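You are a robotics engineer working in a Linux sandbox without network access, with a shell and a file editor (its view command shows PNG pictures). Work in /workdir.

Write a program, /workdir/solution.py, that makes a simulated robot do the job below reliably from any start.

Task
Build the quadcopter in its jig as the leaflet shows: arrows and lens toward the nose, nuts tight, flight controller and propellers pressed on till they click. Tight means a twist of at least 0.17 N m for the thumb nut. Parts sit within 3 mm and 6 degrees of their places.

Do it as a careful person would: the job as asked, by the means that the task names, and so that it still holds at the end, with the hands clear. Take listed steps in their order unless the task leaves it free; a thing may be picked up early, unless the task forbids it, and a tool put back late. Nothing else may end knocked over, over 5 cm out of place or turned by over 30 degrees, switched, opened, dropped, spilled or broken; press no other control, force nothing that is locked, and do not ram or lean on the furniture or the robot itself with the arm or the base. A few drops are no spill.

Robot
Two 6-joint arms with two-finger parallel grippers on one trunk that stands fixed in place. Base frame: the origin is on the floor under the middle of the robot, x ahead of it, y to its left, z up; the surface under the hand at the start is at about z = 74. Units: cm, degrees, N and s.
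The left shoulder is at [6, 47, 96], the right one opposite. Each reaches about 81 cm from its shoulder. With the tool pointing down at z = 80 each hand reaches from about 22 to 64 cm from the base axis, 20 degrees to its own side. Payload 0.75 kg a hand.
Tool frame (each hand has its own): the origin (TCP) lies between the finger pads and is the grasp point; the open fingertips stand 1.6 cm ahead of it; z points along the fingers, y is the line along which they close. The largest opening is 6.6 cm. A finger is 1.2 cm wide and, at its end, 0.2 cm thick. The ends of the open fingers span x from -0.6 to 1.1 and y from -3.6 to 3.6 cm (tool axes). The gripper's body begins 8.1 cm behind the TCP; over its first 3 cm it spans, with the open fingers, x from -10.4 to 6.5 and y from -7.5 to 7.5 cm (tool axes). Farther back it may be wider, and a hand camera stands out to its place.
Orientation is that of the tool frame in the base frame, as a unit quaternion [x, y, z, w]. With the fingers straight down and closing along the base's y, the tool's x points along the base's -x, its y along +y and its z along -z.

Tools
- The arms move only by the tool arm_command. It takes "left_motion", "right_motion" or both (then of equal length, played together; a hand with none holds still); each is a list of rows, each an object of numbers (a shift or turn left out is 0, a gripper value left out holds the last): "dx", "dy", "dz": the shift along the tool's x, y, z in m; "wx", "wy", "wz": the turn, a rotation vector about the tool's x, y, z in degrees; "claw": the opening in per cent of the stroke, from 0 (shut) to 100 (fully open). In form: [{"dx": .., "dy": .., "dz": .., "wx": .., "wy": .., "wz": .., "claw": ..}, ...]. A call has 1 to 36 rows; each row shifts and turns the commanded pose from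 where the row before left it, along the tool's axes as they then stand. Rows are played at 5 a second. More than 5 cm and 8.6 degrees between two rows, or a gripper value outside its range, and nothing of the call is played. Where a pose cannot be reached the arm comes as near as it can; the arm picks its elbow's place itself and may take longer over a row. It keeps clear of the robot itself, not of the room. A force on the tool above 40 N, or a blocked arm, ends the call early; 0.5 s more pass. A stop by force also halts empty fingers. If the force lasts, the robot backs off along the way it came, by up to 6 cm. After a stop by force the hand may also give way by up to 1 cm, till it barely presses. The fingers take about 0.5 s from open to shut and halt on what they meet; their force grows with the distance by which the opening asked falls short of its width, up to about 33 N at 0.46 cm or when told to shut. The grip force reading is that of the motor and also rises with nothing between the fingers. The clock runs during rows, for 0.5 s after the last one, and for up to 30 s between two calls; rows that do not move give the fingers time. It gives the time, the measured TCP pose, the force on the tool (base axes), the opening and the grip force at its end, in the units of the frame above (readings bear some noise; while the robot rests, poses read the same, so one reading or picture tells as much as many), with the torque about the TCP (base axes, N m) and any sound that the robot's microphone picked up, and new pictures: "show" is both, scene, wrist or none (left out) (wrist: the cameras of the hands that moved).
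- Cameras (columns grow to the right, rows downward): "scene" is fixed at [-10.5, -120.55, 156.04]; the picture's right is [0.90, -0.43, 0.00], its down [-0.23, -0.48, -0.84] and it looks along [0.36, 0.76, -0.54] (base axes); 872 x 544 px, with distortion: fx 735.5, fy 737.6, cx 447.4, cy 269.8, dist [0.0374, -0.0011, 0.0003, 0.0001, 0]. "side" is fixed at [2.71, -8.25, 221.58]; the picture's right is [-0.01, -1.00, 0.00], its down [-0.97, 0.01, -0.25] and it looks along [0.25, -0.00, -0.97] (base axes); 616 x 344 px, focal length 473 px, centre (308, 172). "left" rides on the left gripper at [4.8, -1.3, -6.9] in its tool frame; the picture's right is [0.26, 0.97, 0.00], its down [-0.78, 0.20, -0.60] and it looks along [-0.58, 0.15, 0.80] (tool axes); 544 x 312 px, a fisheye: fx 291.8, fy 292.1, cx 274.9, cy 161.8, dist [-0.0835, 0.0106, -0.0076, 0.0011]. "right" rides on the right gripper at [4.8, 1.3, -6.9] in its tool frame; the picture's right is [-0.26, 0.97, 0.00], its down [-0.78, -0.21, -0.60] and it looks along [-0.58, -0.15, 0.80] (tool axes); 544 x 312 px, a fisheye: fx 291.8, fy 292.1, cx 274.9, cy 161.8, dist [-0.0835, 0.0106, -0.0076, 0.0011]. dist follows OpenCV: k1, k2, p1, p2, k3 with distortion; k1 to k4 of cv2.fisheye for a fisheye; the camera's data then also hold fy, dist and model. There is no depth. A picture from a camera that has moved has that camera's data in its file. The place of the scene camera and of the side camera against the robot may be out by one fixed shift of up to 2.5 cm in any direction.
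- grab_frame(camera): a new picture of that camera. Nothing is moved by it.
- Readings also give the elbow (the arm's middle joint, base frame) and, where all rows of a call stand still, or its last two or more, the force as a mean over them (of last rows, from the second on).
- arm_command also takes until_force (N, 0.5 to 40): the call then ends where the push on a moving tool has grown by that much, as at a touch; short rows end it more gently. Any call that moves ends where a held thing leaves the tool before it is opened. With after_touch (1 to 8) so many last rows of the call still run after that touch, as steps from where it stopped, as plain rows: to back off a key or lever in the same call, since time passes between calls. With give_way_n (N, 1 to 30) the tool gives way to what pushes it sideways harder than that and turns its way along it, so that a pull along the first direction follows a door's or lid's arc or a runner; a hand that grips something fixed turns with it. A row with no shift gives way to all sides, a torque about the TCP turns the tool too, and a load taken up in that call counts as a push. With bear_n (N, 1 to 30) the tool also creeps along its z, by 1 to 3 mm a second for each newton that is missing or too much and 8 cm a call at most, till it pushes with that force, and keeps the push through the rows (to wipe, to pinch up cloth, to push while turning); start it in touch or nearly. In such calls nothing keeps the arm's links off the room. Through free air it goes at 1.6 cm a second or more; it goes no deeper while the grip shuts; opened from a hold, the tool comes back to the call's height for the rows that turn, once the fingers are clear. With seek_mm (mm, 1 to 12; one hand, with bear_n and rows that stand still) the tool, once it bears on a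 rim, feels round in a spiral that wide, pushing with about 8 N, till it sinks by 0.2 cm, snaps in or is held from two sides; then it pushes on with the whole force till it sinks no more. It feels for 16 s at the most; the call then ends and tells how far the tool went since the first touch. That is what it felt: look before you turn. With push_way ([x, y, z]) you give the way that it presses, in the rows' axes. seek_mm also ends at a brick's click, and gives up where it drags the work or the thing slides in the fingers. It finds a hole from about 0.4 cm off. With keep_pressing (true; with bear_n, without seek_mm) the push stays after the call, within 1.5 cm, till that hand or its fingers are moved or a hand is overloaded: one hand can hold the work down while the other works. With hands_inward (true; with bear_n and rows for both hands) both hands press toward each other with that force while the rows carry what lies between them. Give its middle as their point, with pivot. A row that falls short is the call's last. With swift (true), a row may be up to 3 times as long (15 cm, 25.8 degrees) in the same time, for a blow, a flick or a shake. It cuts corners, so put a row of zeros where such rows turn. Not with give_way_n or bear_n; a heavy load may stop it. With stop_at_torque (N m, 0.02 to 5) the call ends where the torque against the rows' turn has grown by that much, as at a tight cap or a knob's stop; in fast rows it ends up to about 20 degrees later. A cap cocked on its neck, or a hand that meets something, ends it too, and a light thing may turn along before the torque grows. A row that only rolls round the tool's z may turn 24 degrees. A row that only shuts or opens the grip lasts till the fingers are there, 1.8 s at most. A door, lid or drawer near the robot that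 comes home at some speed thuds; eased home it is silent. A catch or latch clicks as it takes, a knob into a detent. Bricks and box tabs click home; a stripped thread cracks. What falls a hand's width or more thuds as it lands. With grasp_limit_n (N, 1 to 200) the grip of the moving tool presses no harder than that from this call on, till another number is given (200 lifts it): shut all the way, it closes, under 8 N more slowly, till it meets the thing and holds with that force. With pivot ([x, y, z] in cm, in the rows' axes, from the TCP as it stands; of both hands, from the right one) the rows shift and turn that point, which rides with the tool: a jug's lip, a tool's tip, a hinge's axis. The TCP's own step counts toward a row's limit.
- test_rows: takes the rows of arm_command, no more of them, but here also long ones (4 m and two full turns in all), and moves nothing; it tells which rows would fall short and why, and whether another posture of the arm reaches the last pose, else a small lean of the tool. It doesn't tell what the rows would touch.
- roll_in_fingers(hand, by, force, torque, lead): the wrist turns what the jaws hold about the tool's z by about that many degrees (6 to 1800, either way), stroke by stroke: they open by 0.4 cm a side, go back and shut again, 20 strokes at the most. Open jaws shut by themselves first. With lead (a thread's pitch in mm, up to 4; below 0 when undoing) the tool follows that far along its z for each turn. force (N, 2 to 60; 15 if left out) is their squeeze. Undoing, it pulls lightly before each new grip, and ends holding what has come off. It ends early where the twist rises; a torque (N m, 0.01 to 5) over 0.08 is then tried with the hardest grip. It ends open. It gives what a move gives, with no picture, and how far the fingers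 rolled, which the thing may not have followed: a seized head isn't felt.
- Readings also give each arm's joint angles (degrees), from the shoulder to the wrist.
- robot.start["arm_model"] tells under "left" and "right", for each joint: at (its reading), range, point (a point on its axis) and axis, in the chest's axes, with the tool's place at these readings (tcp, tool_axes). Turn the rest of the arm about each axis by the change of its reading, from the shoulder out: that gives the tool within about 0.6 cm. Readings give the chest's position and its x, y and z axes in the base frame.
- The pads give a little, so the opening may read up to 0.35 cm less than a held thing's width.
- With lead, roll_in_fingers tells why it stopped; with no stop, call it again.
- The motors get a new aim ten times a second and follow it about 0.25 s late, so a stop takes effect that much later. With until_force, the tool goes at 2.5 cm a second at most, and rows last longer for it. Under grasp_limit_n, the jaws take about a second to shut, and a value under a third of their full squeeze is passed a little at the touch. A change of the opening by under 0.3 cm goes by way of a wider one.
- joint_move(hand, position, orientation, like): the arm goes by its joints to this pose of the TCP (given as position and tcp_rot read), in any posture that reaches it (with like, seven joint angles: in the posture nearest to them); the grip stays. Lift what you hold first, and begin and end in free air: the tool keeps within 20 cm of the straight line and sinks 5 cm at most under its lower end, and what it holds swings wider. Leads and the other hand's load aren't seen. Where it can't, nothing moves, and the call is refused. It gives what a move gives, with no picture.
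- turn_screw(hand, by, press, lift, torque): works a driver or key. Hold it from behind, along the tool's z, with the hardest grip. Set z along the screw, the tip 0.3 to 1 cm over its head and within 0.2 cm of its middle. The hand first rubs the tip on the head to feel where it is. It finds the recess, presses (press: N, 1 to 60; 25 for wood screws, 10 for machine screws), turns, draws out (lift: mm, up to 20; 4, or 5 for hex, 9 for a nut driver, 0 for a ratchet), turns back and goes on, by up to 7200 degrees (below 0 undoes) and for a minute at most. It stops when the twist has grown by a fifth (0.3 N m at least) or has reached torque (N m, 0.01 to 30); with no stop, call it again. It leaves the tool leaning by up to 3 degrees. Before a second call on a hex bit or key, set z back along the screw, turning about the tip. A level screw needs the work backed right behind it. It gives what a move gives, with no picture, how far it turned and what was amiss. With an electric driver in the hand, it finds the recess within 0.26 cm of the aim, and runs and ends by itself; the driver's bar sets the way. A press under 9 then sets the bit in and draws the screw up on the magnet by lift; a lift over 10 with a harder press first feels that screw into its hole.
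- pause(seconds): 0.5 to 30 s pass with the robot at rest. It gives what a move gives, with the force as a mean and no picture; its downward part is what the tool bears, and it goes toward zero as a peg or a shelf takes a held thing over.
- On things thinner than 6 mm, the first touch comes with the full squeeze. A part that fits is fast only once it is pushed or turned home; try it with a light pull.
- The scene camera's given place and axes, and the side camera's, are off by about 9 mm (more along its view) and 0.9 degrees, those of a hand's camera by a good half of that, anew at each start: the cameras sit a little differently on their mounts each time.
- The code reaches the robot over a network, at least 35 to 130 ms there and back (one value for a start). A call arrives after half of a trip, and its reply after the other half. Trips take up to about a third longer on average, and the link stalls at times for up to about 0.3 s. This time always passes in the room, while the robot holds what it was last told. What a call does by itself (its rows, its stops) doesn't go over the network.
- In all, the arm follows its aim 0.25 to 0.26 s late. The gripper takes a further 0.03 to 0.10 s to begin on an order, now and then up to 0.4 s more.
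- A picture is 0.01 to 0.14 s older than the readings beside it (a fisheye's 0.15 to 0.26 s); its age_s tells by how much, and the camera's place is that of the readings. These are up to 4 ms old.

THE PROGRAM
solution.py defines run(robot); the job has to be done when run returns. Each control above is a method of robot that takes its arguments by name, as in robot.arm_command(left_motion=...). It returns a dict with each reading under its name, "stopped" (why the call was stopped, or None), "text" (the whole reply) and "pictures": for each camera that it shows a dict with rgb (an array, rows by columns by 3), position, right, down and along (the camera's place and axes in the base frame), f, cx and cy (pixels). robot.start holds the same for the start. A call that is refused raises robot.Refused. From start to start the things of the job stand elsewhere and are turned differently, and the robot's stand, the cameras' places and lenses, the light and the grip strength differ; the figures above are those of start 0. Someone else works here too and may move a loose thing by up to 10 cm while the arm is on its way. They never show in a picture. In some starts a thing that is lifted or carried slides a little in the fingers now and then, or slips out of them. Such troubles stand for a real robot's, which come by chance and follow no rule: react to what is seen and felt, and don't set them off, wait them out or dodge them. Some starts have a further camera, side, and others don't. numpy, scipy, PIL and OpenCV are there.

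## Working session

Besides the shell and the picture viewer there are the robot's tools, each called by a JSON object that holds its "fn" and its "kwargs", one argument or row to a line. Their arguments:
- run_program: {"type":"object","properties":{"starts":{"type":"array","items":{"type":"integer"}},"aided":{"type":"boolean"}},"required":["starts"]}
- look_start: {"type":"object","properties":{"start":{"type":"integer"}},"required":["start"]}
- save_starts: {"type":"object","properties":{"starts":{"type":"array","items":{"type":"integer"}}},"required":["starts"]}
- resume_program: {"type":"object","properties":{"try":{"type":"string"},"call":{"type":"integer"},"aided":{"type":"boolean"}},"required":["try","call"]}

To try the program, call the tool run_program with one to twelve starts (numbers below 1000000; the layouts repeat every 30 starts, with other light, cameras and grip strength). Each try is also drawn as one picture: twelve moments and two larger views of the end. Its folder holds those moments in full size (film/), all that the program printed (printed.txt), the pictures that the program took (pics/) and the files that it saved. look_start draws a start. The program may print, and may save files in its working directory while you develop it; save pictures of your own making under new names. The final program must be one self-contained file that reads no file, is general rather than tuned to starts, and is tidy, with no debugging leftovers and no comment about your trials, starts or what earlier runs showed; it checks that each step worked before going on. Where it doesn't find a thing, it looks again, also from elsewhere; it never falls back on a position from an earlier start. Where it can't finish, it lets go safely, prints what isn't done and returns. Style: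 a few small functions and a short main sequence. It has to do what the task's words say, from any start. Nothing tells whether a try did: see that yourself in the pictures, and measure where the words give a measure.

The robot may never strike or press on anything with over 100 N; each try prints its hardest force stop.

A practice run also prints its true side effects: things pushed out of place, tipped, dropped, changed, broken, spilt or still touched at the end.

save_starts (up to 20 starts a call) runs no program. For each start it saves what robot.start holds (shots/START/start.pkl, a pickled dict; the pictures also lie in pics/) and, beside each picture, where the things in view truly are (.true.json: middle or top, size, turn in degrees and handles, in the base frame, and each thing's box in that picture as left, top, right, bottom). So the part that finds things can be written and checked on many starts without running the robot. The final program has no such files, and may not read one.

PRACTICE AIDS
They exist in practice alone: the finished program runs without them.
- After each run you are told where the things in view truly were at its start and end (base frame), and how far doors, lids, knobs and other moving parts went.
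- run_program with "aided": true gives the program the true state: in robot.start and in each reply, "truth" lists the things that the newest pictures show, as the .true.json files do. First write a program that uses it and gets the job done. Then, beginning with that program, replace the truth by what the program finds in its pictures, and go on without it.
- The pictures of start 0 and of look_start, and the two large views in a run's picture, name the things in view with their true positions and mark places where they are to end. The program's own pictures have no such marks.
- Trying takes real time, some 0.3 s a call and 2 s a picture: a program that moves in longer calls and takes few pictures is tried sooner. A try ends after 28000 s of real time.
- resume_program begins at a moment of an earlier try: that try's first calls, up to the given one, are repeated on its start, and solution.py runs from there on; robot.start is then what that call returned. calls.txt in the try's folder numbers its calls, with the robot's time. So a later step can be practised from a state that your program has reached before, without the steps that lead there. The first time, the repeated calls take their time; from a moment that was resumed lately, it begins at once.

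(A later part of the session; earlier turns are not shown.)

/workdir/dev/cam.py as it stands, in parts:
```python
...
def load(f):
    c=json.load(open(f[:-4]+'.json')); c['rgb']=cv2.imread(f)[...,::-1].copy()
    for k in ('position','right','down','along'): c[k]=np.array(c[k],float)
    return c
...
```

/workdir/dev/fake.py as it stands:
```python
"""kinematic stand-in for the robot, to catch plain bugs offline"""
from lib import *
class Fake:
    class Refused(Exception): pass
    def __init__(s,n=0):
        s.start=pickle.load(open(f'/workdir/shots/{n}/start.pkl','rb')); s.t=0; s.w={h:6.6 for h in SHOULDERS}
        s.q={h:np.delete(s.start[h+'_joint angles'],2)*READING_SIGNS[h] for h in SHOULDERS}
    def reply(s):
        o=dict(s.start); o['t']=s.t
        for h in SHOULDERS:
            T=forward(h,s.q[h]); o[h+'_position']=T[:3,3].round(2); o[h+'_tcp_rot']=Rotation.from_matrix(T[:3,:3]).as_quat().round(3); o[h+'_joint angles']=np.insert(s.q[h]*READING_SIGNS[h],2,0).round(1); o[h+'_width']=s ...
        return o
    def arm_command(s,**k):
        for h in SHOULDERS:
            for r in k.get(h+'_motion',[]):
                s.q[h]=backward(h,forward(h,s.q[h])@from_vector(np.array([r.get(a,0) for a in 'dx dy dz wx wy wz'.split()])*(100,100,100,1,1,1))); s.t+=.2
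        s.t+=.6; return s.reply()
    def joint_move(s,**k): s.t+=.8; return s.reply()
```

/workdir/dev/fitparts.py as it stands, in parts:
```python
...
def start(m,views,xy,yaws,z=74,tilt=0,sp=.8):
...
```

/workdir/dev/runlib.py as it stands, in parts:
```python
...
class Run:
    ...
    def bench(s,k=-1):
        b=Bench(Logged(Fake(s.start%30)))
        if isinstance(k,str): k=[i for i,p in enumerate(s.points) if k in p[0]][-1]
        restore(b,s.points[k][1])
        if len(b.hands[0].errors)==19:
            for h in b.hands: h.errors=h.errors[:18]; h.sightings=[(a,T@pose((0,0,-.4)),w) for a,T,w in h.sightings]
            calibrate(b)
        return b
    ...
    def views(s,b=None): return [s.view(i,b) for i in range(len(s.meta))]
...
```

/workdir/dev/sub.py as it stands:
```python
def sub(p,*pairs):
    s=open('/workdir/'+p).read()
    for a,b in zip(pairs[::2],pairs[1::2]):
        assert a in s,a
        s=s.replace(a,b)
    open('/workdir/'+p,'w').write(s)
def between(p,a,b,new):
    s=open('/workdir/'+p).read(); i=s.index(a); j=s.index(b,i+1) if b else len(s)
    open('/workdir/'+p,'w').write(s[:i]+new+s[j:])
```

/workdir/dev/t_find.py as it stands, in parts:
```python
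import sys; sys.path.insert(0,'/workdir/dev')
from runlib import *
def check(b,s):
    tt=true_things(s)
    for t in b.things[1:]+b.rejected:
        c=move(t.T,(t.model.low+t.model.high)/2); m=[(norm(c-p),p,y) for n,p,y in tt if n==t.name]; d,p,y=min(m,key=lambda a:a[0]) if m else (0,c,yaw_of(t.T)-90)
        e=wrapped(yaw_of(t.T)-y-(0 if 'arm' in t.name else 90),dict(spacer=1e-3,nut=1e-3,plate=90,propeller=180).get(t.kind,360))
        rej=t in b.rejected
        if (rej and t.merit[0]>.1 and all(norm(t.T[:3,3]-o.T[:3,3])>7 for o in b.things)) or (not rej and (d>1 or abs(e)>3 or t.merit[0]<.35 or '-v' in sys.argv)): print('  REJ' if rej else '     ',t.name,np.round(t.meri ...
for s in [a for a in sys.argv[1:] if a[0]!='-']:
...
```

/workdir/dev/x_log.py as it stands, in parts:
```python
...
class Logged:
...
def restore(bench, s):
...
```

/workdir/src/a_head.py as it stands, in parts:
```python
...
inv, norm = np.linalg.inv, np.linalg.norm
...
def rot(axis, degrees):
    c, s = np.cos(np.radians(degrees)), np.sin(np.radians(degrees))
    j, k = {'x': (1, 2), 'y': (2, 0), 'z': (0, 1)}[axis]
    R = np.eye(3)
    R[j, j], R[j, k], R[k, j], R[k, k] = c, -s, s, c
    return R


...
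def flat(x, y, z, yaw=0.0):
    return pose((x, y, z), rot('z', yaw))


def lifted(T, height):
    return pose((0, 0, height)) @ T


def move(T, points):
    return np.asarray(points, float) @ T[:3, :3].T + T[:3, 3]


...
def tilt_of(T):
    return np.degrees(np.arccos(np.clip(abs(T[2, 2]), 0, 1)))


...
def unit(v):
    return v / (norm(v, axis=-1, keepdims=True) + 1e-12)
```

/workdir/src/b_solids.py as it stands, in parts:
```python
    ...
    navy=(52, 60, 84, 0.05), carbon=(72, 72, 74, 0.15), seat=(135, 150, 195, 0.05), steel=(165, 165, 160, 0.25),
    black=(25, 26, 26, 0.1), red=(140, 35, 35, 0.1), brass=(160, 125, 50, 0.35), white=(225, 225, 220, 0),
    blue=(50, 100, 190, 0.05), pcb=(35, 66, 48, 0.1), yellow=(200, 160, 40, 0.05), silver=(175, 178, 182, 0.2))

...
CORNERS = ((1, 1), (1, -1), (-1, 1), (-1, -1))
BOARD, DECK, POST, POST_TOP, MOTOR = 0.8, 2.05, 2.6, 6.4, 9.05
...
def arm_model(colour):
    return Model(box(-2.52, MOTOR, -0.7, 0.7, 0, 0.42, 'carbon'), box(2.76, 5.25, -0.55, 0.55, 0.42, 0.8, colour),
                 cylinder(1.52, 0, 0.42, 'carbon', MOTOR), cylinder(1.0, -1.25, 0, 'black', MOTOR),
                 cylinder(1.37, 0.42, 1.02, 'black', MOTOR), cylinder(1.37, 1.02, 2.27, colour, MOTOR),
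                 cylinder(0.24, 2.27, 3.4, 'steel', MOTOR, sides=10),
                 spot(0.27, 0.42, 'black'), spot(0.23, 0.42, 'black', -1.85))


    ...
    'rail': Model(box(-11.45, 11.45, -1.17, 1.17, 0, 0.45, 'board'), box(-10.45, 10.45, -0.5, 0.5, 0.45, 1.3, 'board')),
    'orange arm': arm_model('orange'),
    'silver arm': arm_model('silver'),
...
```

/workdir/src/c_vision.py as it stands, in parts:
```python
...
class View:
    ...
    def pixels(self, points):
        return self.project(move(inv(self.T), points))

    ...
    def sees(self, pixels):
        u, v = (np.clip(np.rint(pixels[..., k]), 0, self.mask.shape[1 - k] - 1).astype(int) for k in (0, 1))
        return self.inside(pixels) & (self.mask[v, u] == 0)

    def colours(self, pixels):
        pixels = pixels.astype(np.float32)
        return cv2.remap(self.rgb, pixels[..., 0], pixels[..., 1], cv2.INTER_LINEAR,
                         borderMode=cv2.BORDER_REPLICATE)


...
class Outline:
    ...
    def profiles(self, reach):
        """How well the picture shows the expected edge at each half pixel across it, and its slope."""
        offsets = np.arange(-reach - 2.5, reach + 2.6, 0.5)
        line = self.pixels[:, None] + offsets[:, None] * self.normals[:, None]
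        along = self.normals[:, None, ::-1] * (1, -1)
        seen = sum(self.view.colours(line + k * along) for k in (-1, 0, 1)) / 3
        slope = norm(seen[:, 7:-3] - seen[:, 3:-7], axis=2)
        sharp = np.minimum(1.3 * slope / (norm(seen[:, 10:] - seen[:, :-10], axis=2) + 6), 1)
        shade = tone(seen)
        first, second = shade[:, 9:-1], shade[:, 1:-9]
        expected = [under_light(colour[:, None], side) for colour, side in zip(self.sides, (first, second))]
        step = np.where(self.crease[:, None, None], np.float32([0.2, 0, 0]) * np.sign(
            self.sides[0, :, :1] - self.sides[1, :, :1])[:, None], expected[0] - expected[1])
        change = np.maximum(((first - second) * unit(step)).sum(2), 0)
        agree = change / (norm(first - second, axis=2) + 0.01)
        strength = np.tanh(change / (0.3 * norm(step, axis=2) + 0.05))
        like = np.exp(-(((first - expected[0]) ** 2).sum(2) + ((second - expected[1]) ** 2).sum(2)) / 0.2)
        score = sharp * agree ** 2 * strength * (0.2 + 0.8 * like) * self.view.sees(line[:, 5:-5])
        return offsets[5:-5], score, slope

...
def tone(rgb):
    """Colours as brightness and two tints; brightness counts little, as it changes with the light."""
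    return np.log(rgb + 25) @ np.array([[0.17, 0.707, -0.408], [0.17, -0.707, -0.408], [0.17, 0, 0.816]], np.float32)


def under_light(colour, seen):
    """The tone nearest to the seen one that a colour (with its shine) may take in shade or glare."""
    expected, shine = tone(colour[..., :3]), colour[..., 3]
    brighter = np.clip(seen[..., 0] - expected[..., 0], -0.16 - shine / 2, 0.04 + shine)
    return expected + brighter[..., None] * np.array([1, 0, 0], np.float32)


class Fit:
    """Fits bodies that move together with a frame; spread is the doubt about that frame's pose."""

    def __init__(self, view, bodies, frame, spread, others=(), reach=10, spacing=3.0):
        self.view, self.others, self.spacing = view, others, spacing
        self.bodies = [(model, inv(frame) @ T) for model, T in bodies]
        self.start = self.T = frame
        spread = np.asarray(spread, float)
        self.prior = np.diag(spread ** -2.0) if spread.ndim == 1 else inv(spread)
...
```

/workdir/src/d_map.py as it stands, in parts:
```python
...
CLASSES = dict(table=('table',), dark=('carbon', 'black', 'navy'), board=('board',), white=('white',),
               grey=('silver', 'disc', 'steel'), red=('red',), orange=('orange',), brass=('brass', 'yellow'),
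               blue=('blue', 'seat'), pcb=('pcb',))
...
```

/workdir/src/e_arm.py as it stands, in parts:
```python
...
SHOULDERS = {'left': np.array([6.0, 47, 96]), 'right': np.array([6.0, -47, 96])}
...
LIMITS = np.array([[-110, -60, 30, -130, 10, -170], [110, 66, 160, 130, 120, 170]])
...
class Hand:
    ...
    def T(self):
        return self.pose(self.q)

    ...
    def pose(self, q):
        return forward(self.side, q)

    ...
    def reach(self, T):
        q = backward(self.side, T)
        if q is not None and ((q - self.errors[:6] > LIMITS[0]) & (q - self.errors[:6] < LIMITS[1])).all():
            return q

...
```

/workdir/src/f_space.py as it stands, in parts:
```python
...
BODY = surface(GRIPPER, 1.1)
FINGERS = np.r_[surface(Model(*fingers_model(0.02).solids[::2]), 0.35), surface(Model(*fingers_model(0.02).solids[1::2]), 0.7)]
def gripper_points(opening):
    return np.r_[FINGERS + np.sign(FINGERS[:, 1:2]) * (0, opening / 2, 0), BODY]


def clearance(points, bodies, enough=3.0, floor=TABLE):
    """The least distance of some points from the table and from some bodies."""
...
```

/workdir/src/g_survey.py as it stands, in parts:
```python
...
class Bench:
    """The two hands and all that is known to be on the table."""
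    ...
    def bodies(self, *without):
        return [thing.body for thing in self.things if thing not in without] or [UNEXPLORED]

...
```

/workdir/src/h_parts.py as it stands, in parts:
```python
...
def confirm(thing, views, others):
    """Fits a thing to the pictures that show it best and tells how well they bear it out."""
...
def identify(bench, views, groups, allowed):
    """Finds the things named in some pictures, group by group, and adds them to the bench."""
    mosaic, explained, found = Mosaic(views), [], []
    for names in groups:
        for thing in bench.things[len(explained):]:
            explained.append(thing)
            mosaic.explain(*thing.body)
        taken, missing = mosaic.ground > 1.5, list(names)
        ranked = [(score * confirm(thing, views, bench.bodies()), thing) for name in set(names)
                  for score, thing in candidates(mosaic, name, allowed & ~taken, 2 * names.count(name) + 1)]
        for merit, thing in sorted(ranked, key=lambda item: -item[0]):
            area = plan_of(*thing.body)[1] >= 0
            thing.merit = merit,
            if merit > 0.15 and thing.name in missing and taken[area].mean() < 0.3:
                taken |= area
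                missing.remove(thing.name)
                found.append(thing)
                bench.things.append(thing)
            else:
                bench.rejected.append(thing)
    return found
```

View /tmp/a.png

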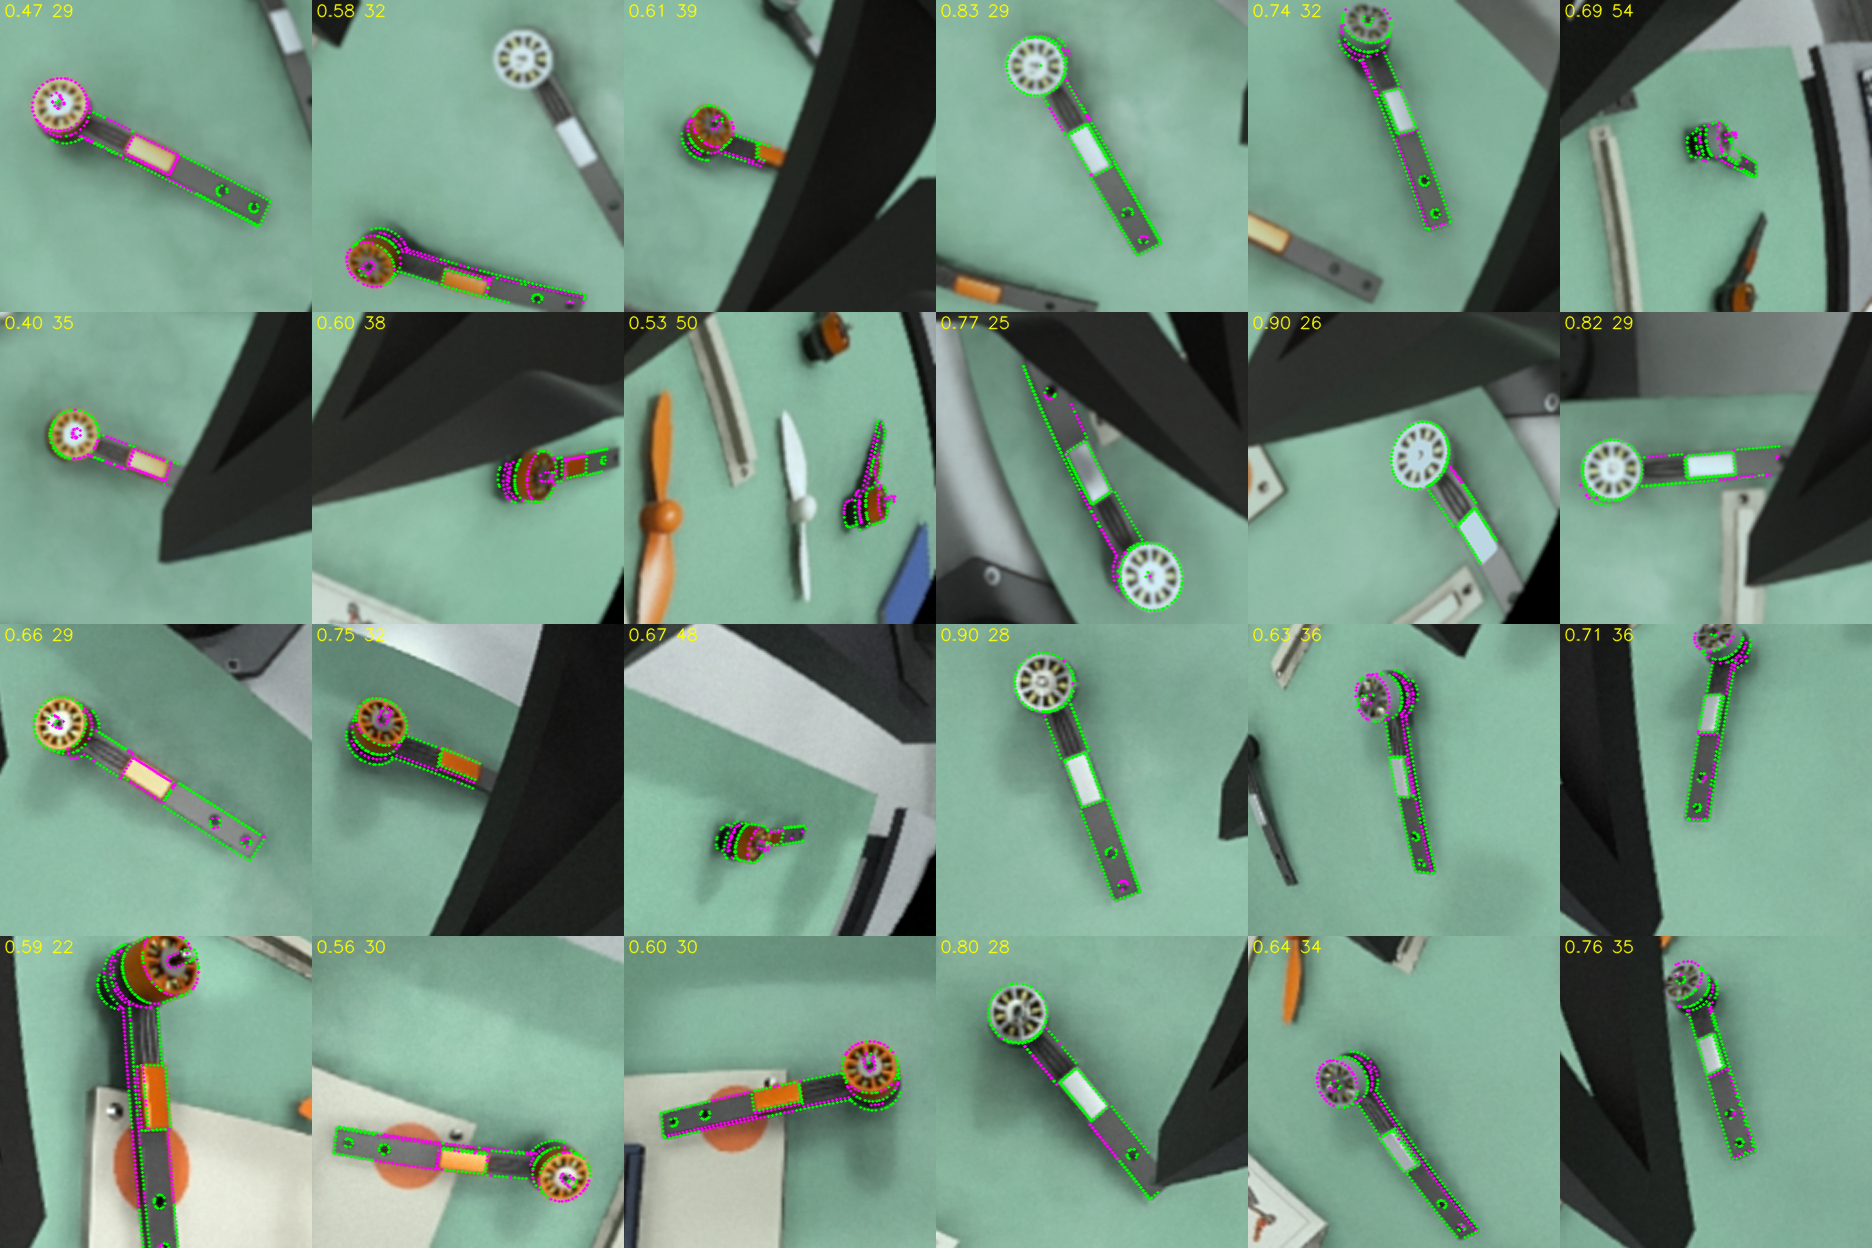

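```bash
cd /workdir; python3 - <<'EOF'
import sys; sys.path.insert(0,'/workdir/dev')
from sub import *
between('src/c_vision.py','def under_light','class Fit','''def under_light(colour, seen):
    """The tone nearest to a seen colour that a colour (with its shine) may take in shade or glare."""
    colour, shine = colour[..., :3], colour[..., 3]
    glare = np.clip(seen.min(-1) - 1.05 * colour.min(-1), 0, 500 * shine)
    expected = tone(np.minimum(colour + glare[..., None], 255))
    expected[..., 0] += np.clip(tone(seen)[..., 0] - expected[..., 0], -0.16 - shine / 2, 0.04 + shine / 3)
    return expected


''')
sub('src/c_vision.py',"zip(self.sides, (first, second))]","zip(self.sides, (seen[:, 9:-1], seen[:, 1:-9]))]")
sub('src/b_solids.py',"silver=(175, 178, 182, 0.2))","silver=(175, 178, 182, 0.2),\n    anodised=(205, 100, 25, 0.32))","arm_model('orange')","arm_model('anodised')","pcb=(35, 66, 48, 0.1)","pcb=(35, 66, 48, 0.17)","red=(140, 35, 35, 0.1)","red=(140, 35, 35, 0.2)")
sub('src/d_map.py',"orange=('orange',)","orange=('orange', 'anodised')")
sub('src/h_parts.py',"confirm(thing, views, bench.bodies()), thing","confirm(thing, views, bench.bodies()) ** 2, thing","merit > 0.15","merit > 0.12")
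sub('dev/t_find.py',"t.merit[0]>.1 ","t.merit[0]>.1 and not t.fixed ","<.35","<.28")
EOF
(python3 dev/t_find.py 2 0 5 8 > /tmp/o1 &  python3 dev/t_find.py 10 17 22 25 >/tmp/o2; wait); cat /tmp/o1 /tmp/o2
```

```text
2 23 23.833547115325928
      orange arm [0.25] [41.3 21.1 76.2] err [-0.61  0.2   0.03] 0.4 tilt [-0.2 -2.5]
  REJ silver arm [0.12] [40.7 50.9 75.7] err [-0.58  0.3  -0.12] -179.2 tilt [0.9 4. ]
  missing set()
0 23 23.70422911643982
  REJ silver arm [0.17] [48.9 27.9 75.9] err [0.28 0.08 0.08] -179.8 tilt [-1.2 -0.8]
  missing set()
5 23 22.290335416793823
  REJ silver arm [0.11] [36.8 48.8 75.8] err [ 0.14 -0.04  0.01] 179.3 tilt [-3.2  3.9]
  missing set()
8 23 20.1037757396698
      spacer [0.27] [63.8 -7.7 75.3] err [-0.26 -0.31 -0.  ] -0.0 tilt [-0.1 -0.3]
      spacer [0.25] [ 64.5 -17.7  75.3] err [-0.34 -0.35 -0.02] 0.0 tilt [-0.2 -0.1]
      orange arm [0.24] [43.  46.9 75.9] err [ 0.02 -0.11  0.09] 0.0 tilt [ 0.1 -7.3]
      orange arm [0.19] [56.6 47.6 75.9] err [ 0.01 -0.22  0.13] -0.2 tilt [ 0.1 -7.1]
  REJ silver arm [0.16] [32.9 46.  75.8] err [-0.07 -0.25  0.02] 178.7 tilt [ 2.  -1.1]
  missing set()
10 23 22.743385076522827
      nut [0.26] [ 33.6 -62.   74.6] err [0. 0. 0.] 0.0 tilt [-0.  0.]
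  REJ silver arm [0.17] [42.6  1.3 75.7] err [-0.02  0.4  -0.14] -179.4 tilt [-1.2  1.7]
  REJ silver arm [0.17] [35.  31.1 75.8] err [-0.29  0.28 -0.05] 178.9 tilt [-1.9  1.3]
  missing set()
17 23 21.989770650863647
      spacer [0.27] [ 60.6 -13.9  75.2] err [ 0.07 -0.22 -0.06] -0.0 tilt [ 0.1 -0.7]
  REJ silver arm [0.14] [48.4 23.4 75.9] err [ 0.39 -0.18  0.05] 178.6 tilt [-2.6  3.1]
  missing set()
22 23 22.129683256149292
  REJ silver arm [0.15] [59.6 14.9 75.8] err [-0.46  0.17 -0.02] 179.9 tilt [0.2 4.6]
  missing set()
25 23 21.22448229789734
      spacer [0.27] [ 46.6 -52.7  75.3] err [-0.33 -0.17 -0.  ] 0.0 tilt [ 0. -0.]
      spacer [0.24] [ 26.6 -50.3  75.3] err [-0.3  -0.06 -0.  ] -0.0 tilt [-0.  0.]
  REJ silver arm [0.18] [46.1 33.8 76.1] err [ 0.22 -0.26  0.26] 179.2 tilt [5. 4.]
  REJ silver arm [0.17] [60.6 25.1 75.8] err [ 0.32 -0.27  0.01] -179.4 tilt [-3.5  3.3]
  missing set()
```

```bash
cd /workdir; python3 - <<'EOF'
import pickle,numpy as np
s=pickle.load(open('shots/0/start.pkl','rb'))
print([j['range'] for j in s['arm_model']['left']['joints']] if 'joints' in s['arm_model']['left'] else s['arm_model']['left'])
EOF
ls runs/005_start0/pics | head -5; ls runs/004_start0/pics | wc -l; sed -n 1,12p runs/009_start0/calls.txt | cut -c1-200; python3 - <<'EOF'
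import sys; sys.path.insert(0,'/workdir/dev')
from runlib import *
r=Run('009_start10'); b=r.bench(); vs=r.views(b); restore(b,pickle.load(open('/tmp/found10.pkl','rb')))
L=[t for t in b.things if t.name=='leaflet'][0]
u,v=np.meshgrid(np.linspace(21,-21,1260),np.linspace(1,0,890)); P=move(L.T,np.dstack([12.5*v,u,26.9*v]))
acc=np.zeros((890,1260,3)); W=np.zeros((890,1260))
for vw in vs:
    px=vw.pixels(P); d=norm(P-vw.T[:3,3],axis=2); c=abs(unit(P-vw.T[:3,3])@(L.T[:3,:3]@unit(np.array([26.9,0,-12.5])))); w=vw.sees(px)*(c/d**2)**6*1e15
    acc+=vw.colours(px)*w[...,None]; W+=w
cv2.imwrite('/tmp/a.png',np.clip(acc/(W[...,None]+1e-30),0,255).astype(np.uint8)[400:,:,::-1])
EOF
```

```text
{'at': [54.87, 31.0, 0.01, 53.97, 0.05, 96.44, 54.58], 'range': [[-175.0, 175.0], [-104.0, 70.0], [0.0, 0.0], [2.0, 178.0], [-175.0, 175.0], [-105.0, 126.0], [-175.0, 175.0]], 'point': [[6.0, 47.0, -4.8], [6.0, 47.0, 0.0], [6.0, 47.0, 0.0], [17.83, 30.19, 22.65], [29.29, 13.89, 24.4], [35.02, 5.75, 25.28], [34.87, 5.95, 14.81]], 'axis': [[0.0, 0.0, -1.0], [0.8179, 0.5754, 0.0], [0.0, 0.0, 0.0], [0.8179, 0.5754, 0.0], [-0.5732, 0.8147, -0.0877], [0.8179, 0.5754, -0.0008], [0.0148, -0.0196, 0.9997]], 'slides': [False, False, False, False, False, False, False], 'tcp': [34.74, 6.14, 5.31], 'tool_axes': [[-0.9999, 0.0042, 0.0141], [0.0045, 0.9998, 0.0195], [-0.014, 0.0196, -0.9997]]}
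000_left.json
000_left.png
000_right.json
000_right.png
000_scene.json
26
1 2.3 s arm_command
2 3.0 s joint_move
3 5.0 s arm_command
4 5.8 s joint_move
5 6.6 s arm_command
6 8.8 s arm_command
7 9.5 s joint_move
8 10.3 s arm_command
9 13.1 s arm_command
10 13.8 s joint_move
11 14.6 s arm_command
12 18.5 s arm_command
```

View /tmp/a.png

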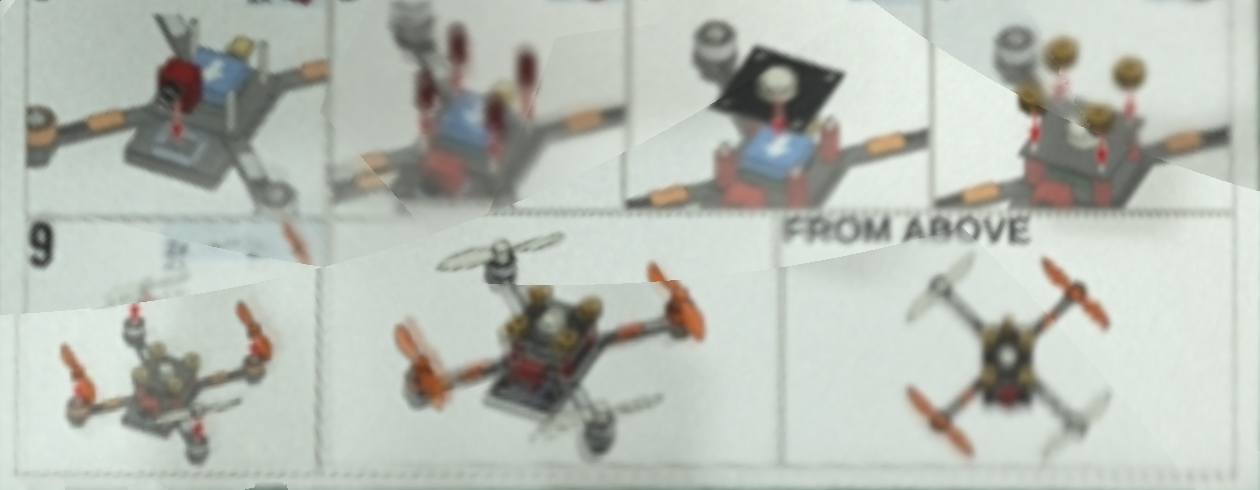

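```bash
cd /workdir; cat > src/i_grips.py <<'EOF'


# ---------------------------------------------------------------- choosing a grip

class Hold:
    """Where the fingers may take a part: between which heights, how wide it is there, and from which sides."""

    def __init__(self, tip, top, width, azimuths, x=0.0, slides=(0,), cost=0.0, fine=True):
        self.tip, self.top, self.width, self.azimuths = tip, top, width, azimuths
        self.x, self.slides, self.cost, self.fine = x, slides, cost, fine

    def tool(self, azimuth, tilt, slide):
        """The tool's pose in the part's frame."""
        R = rot('y', 180 - tilt)
        lowest = min((R @ (x, 0, FINGERTIP))[2] for x in (-0.08, 0.88))
        pad = R @ (PAD_MIDDLE, 0, FINGERTIP - (self.top - self.tip) / 2)
        return flat(self.x, 0, 0, azimuth) @ pose((slide - pad[0], 0, self.tip - lowest), R)


FINGERTIP, PAD_MIDDLE = 1.65, 0.28
ALL_ROUND, ACROSS = range(0, 360, 15), (0, 180)
TILTS = (0, 7, -7, 14, -14, 22, -22, 30, -30, 38, -38, 45)
HOLDS = dict(
    arm=[Hold(0.0, 0.42, 1.4, ACROSS, x=0.3), Hold(0.7, 2.27, 2.74, ALL_ROUND, x=MOTOR, fine=False)],
    board=[Hold(0.33, 1.1, 3.7, ACROSS, slides=(0, 0.9, -0.9))],
    controller=[Hold(0.25, 1.2, 3.6, (0, 90, 180, 270), slides=(0, 0.8, -0.8))],
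    camera=[Hold(1.45, 2.8, 2.4, ACROSS)],
    spacer=[Hold(1.4, 2.6, 1.28, ALL_ROUND)],
    plate=[Hold(0.33, 1.15, 2.48, ALL_ROUND)],
    nut=[Hold(0.25, 1.25, 2.16, ALL_ROUND)],
    propeller=[Hold(0.25, 1.33, 1.58, ACROSS), Hold(0.88, 1.33, 1.58, ACROSS, cost=4, fine=False)])


class Grip:
    """A hand's hold on a part; tool is the tool's pose in the part's frame."""

    def __init__(self, hand, hold, tool, cost):
        self.hand, self.width, self.tool, self.cost = hand, hold.width, tool, cost

    def strain(self, T, lifts):
        """How awkward the arm is with the part at a pose and lifted off it; inf beyond reach."""
        worst = 0.0
        for lift in (0, *lifts):
            q = self.hand.reach(lifted(T, lift) @ self.tool)
            if q is None:
                return np.inf
            margin = np.minimum(q - LIMITS[0], LIMITS[1] - q)
            worst = max(worst, (np.maximum(1 - margin / (10, 5, 12, 10, 20, 8), 0) ** 2).sum() * 4)
        return worst

    def gap(self, T, bodies):
        """The room beside the part for each finger; 0 where the hand doesn't fit."""
        tool = T @ self.tool
        if clearance(move(tool, BODY), bodies) < 0.9:
            return 0.0
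        for gap in (1.0, 0.7, 0.45, 0.25):
            points = [move(lifted(tool, 0.15 + up), gripper_points(self.width + 2 * way)[:len(FINGERS)] + (shift, 0, 0))
                      for up, way, shift in ((0, gap, gap / 3), (0, gap, -gap / 3), (0, 0, 0), (1, gap, 0))]
            if clearance(np.concatenate(points), bodies, 0.3) > 0.02:
                return gap
        return 0.0


def crowding(gap):
    return 3 * (1 - gap) ** 2 if gap else np.inf


def grips_for(bench, thing, T, lifts, fine):
    """All grips that reach a thing at a pose, the easiest first."""
    found = []
    for hold, hand in itertools.product(HOLDS[thing.kind], bench.hands):
        if (hold.fine or not fine) and norm(move(T, (hold.x, 0, 0)) - SHOULDERS[hand.side]) < 82:
            for azimuth, tilt, slide in itertools.product(hold.azimuths, TILTS, hold.slides):
                grip = Grip(hand, hold, hold.tool(azimuth, tilt, slide), hold.cost + abs(tilt) / 6 + abs(slide))
                grip.cost += grip.strain(T, lifts)
                found += [grip] * bool(grip.cost < np.inf)
    return sorted(found, key=lambda grip: grip.cost)


def choose_grip(bench, thing, goals, lift, fine):
    """The best grip that takes a thing to one of the goals, given as (cost, pose); with that goal."""
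    bodies, best = bench.bodies(thing), (np.inf, None, None)
    for grip in grips_for(bench, thing, thing.T, (3,), fine):
        if grip.cost >= best[0]:
            break
        options = sorted(((grip.cost + cost + grip.strain(T, (lift,)), n) for n, (cost, T) in enumerate(goals)))
        if options[0][0] < best[0]:
            grip.room = grip.gap(thing.T, bodies)
            for cost, n in options:
                if cost + crowding(grip.room) >= best[0]:
                    break
                best = min(best, (cost + crowding(grip.room) + crowding(grip.gap(goals[n][1], bodies)), grip, goals[n][1]),
                           key=lambda option: option[0])
    return best


# ---------------------------------------------------------------- the places of the parts

class Seat:
    """A part's place in the jig; entry is how far above it the part meets what guides it."""

    def __init__(self, name, x, y, z, yaw, entry, turns=(0,)):
        self.name, self.T, self.entry, self.turns = name, flat(x, y, z, yaw), entry, turns

    def goals(self, jig):
        unlike_leaflet = 9 if 'propeller' in self.name else 0
        return [(unlike_leaflet * (turn % 180 > 0), jig @ self.T @ flat(0, 0, 0, turn)) for turn in self.turns]


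def on_posts(name, z):
    return [Seat(name, POST * a, POST * b, z, 0, POST_TOP - z, ALL_ROUND) for a, b in CORNERS]


SEATS = [
    *(Seat('silver arm' if a == b else 'orange arm', POST * a, POST * b, DECK, np.degrees(np.arctan2(b, a)), POST_TOP - DECK)
      for a, b in CORNERS),
    Seat('power board', 0, 0, DECK + 0.42, 0, POST_TOP - DECK - 0.42),
    Seat('flight controller', 0, 0, DECK + 1.52, 0, 0.45),
    Seat('camera', -5.215, 0, DECK, 0, 1.05),
    *on_posts('spacer', DECK + 0.62),
    Seat('top plate', 0, 0, DECK + 3.22, 0, POST_TOP - DECK - 3.22, (0, 90, 180, 270)),
    *on_posts('nut', DECK + 3.42),
    *(Seat('white propeller' if a == b else 'orange propeller', 9 * a, 9 * b, DECK + 2.27, -45 * a * b, 1.13, ALL_ROUND)
      for a, b in CORNERS)]
EOF
cat > dev/t_plan.py <<'EOF'
import sys; sys.path.insert(0,'/workdir/dev')
from runlib import *
for s in sys.argv[1:]:
    b=Bench(Logged(Fake(int(s)))); restore(b,pickle.load(open(f'/tmp/found{s}.pkl','rb'))); print(s,b.jig.T[:2,3]); done=[]; out=[]
    for seat in SEATS:
        t0=time.time(); opts=[(choose_grip(b,t,seat.goals(b.jig.T),seat.entry+1,True),t) for t in b.things if t.name==seat.name and t not in done]
        (cost,g,T),t=min(opts,key=lambda o:o[0][0]); done.append(t)
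        if g is None:
            gs=[g for c,T in seat.goals(b.jig.T)[:1] for g in grips_for(b,t,T,(seat.entry+1,),True) if g.gap(T,b.bodies(t))]
            out.append(f'{seat.name}: RELAY'+(f'({gs[0].hand.side[0]} {tilt_of(gs[0].tool):.0f})' if gs else ' IMPOSSIBLE')); T=seat.goals(b.jig.T)[0][1]
        else: out.append(f'{seat.name[:8]}: {g.hand.side[0]} {cost:.1f} {tilt_of(g.tool):.0f}° {time.time()-t0:.1f}s')
        t.T=T
    print('; '.join(out))
EOF
(python3 dev/t_plan.py 2 0 5 8 > /tmp/o1 &  python3 dev/t_plan.py 10 17 22 25 >/tmp/o2; wait); cat /tmp/o1 /tmp/o2
```

```text
2 [50.506 12.269]
silver a: l 0.0 0° 0.0s; orange a: l 1.2 7° 0.0s; orange a: l 1.7 0° 0.1s; silver a: l 2.1 7° 0.0s; power bo: l 0.0 0° 0.0s; flight controller: RELAY(l 0); camera: l 6.3 38° 0.0s; spacer: RELAY(l 0); spacer: RELAY(l 7); spacer: RELAY(l 0); spacer: r 6.5 38° 0.2s; top plate: RELAY(l 0); nut: l 0.0 0° 0.4s; nut: l 5.1 30° 0.3s; nut: RELAY(l 0); nut: r 6.3 38° 0.1s; white pr: l 3.8 14° 0.0s; orange propeller: RELAY IMPOSSIBLE; orange propeller: RELAY(l 0); white pr: r 11.3 14° 0.1s
0 [46.306 -8.061]
silver a: r 3.7 22° 0.0s; orange arm: RELAY(r 0); orange a: l 6.1 22° 0.0s; silver arm: RELAY(r 0); power bo: r 0.4 0° 0.0s; flight c: r 0.0 0° 0.0s; camera: r 1.2 7° 0.0s; spacer: r 1.2 7° 0.3s; spacer: r 0.0 0° 0.4s; spacer: r 0.0 0° 0.2s; spacer: r 6.9 38° 0.0s; top plat: r 0.0 0° 0.1s; nut: r 1.2 7° 0.2s; nut: r 0.0 0° 0.1s; nut: r 2.3 14° 0.1s; nut: r 2.3 14° 0.0s; white pr: r 14.1 30° 0.2s; orange p: r 0.0 0° 0.0s; orange propeller: RELAY(l 0); white propeller: RELAY(r 0)
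5 [45.889  6.893]
silver a: l 0.0 0° 0.0s; orange a: l 1.2 7° 0.0s; orange a: l 2.1 7° 0.0s; silver a: l 1.7 0° 0.1s; power board: RELAY(l 0); flight c: l 0.0 0° 0.0s; camera: RELAY(l 0); spacer: l 1.2 7° 0.4s; spacer: l 2.3 14° 4.5s; spacer: r 6.7 30° 4.2s; spacer: r 2.8 14° 0.1s; top plat: r 5.0 30° 0.1s; nut: r 6.3 38° 0.5s; nut: r 4.9 22° 0.5s; nut: r 5.0 30° 0.2s; nut: r 2.5 14° 0.1s; white pr: l 0.2 0° 0.0s; orange p: r 4.0 22° 0.1s; orange p: l 0.0 0° 0.0s; white propeller: RELAY(r 0)
8 [45.765  6.769]
silver a: l 0.0 0° 0.0s; orange a: l 1.2 7° 0.0s; orange a: l 1.7 0° 0.1s; silver a: l 2.8 7° 0.1s; power board: RELAY(l 0); flight c: l 0.0 0° 0.0s; camera: r 7.2 38° 0.1s; spacer: r 6.5 38° 0.4s; spacer: r 5.5 30° 6.1s; spacer: r 6.4 30° 1.4s; spacer: r 6.8 38° 0.0s; top plat: r 5.0 30° 0.1s; nut: r 6.3 38° 0.4s; nut: r 4.4 22° 0.5s; nut: r 5.0 30° 0.2s; nut: r 2.4 14° 0.1s; white pr: l 0.0 0° 0.0s; orange propeller: RELAY(r 22); orange p: l 2.3 14° 0.1s; white pr: r 0.0 0° 0.0s
10 [ 46.271 -12.569]
silver arm: RELAY(r 0); orange a: r 3.9 22° 0.0s; orange arm: RELAY(r 0); silver arm: RELAY(r 0); power bo: r 0.0 0° 0.0s; flight c: r 0.0 0° 0.0s; camera: r 5.0 30° 0.0s; spacer: r 0.0 0° 0.2s; spacer: r 0.0 0° 0.4s; spacer: r 3.7 22° 0.1s; spacer: r 6.2 30° 0.0s; top plat: r 0.5 0° 0.0s; nut: r 0.0 0° 0.2s; nut: r 0.0 0° 0.2s; nut: r 0.0 0° 0.1s; nut: r 0.0 0° 0.1s; white pr: l 6.3 38° 0.1s; orange p: r 0.0 0° 0.0s; orange p: l 2.2 7° 0.0s; white pr: r 0.0 0° 0.0s
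17 [46.152  6.868]
silver a: l 0.0 0° 0.0s; orange a: l 2.1 7° 0.1s; orange arm: RELAY(l 0); silver a: l 2.4 7° 0.1s; power board: RELAY(l 0); flight controller: RELAY(l 0); camera: r 8.1 38° 0.0s; spacer: l 0.0 0° 0.5s; spacer: l 4.5 22° 6.4s; spacer: r 6.7 30° 4.3s; spacer: r 3.7 22° 0.0s; top plat: r 5.0 30° 0.1s; nut: r 6.3 38° 0.6s; nut: r 5.0 30° 0.7s; nut: r 5.0 30° 0.2s; nut: r 2.7 14° 0.1s; white pr: l 3.7 22° 0.0s; orange p: r 15.0 45° 0.1s; orange p: l 0.0 0° 0.0s; white pr: r 0.0 0° 0.0s
22 [50.509  2.142]
silver arm: RELAY IMPOSSIBLE; orange arm: RELAY IMPOSSIBLE; orange a: l 2.1 7° 0.0s; silver arm: RELAY(r 14); power board: RELAY(l 22); flight c: r 7.2 30° 0.2s; camera: r 3.7 22° 0.0s; spacer: l 3.7 22° 2.8s; spacer: r 5.6 22° 6.9s; spacer: r 5.5 30° 3.5s; spacer: l 8.9 38° 0.0s; top plat: r 3.9 22° 0.1s; nut: l 2.4 14° 0.5s; nut: r 3.8 22° 0.8s; nut: r 4.9 22° 0.2s; nut: r 2.9 14° 0.0s; white pr: l 4.1 22° 0.0s; orange p: r 5.0 30° 0.0s; orange p: l 2.3 14° 0.0s; white pr: r 0.0 0° 0.0s
25 [46.279 -3.244]
silver arm: RELAY(r 14); orange arm: RELAY IMPOSSIBLE; orange a: l 2.1 7° 0.0s; silver arm: RELAY(r 0); power bo: r 1.2 7° 0.1s; flight controller: RELAY(r 0); camera: r 0.0 0° 0.0s; spacer: r 2.4 14° 0.8s; spacer: r 1.2 7° 2.9s; spacer: r 1.2 7° 0.4s; spacer: r 0.8 0° 0.1s; top plat: r 1.2 7° 0.1s; nut: r 2.3 14° 0.3s; nut: r 1.2 7° 0.3s; nut: r 1.2 7° 0.2s; nut: r 0.7 0° 0.1s; white propeller: RELAY(l 22); orange p: r 1.3 7° 0.0s; orange propeller: RELAY(l 0); white propeller: RELAY(r 0)
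```

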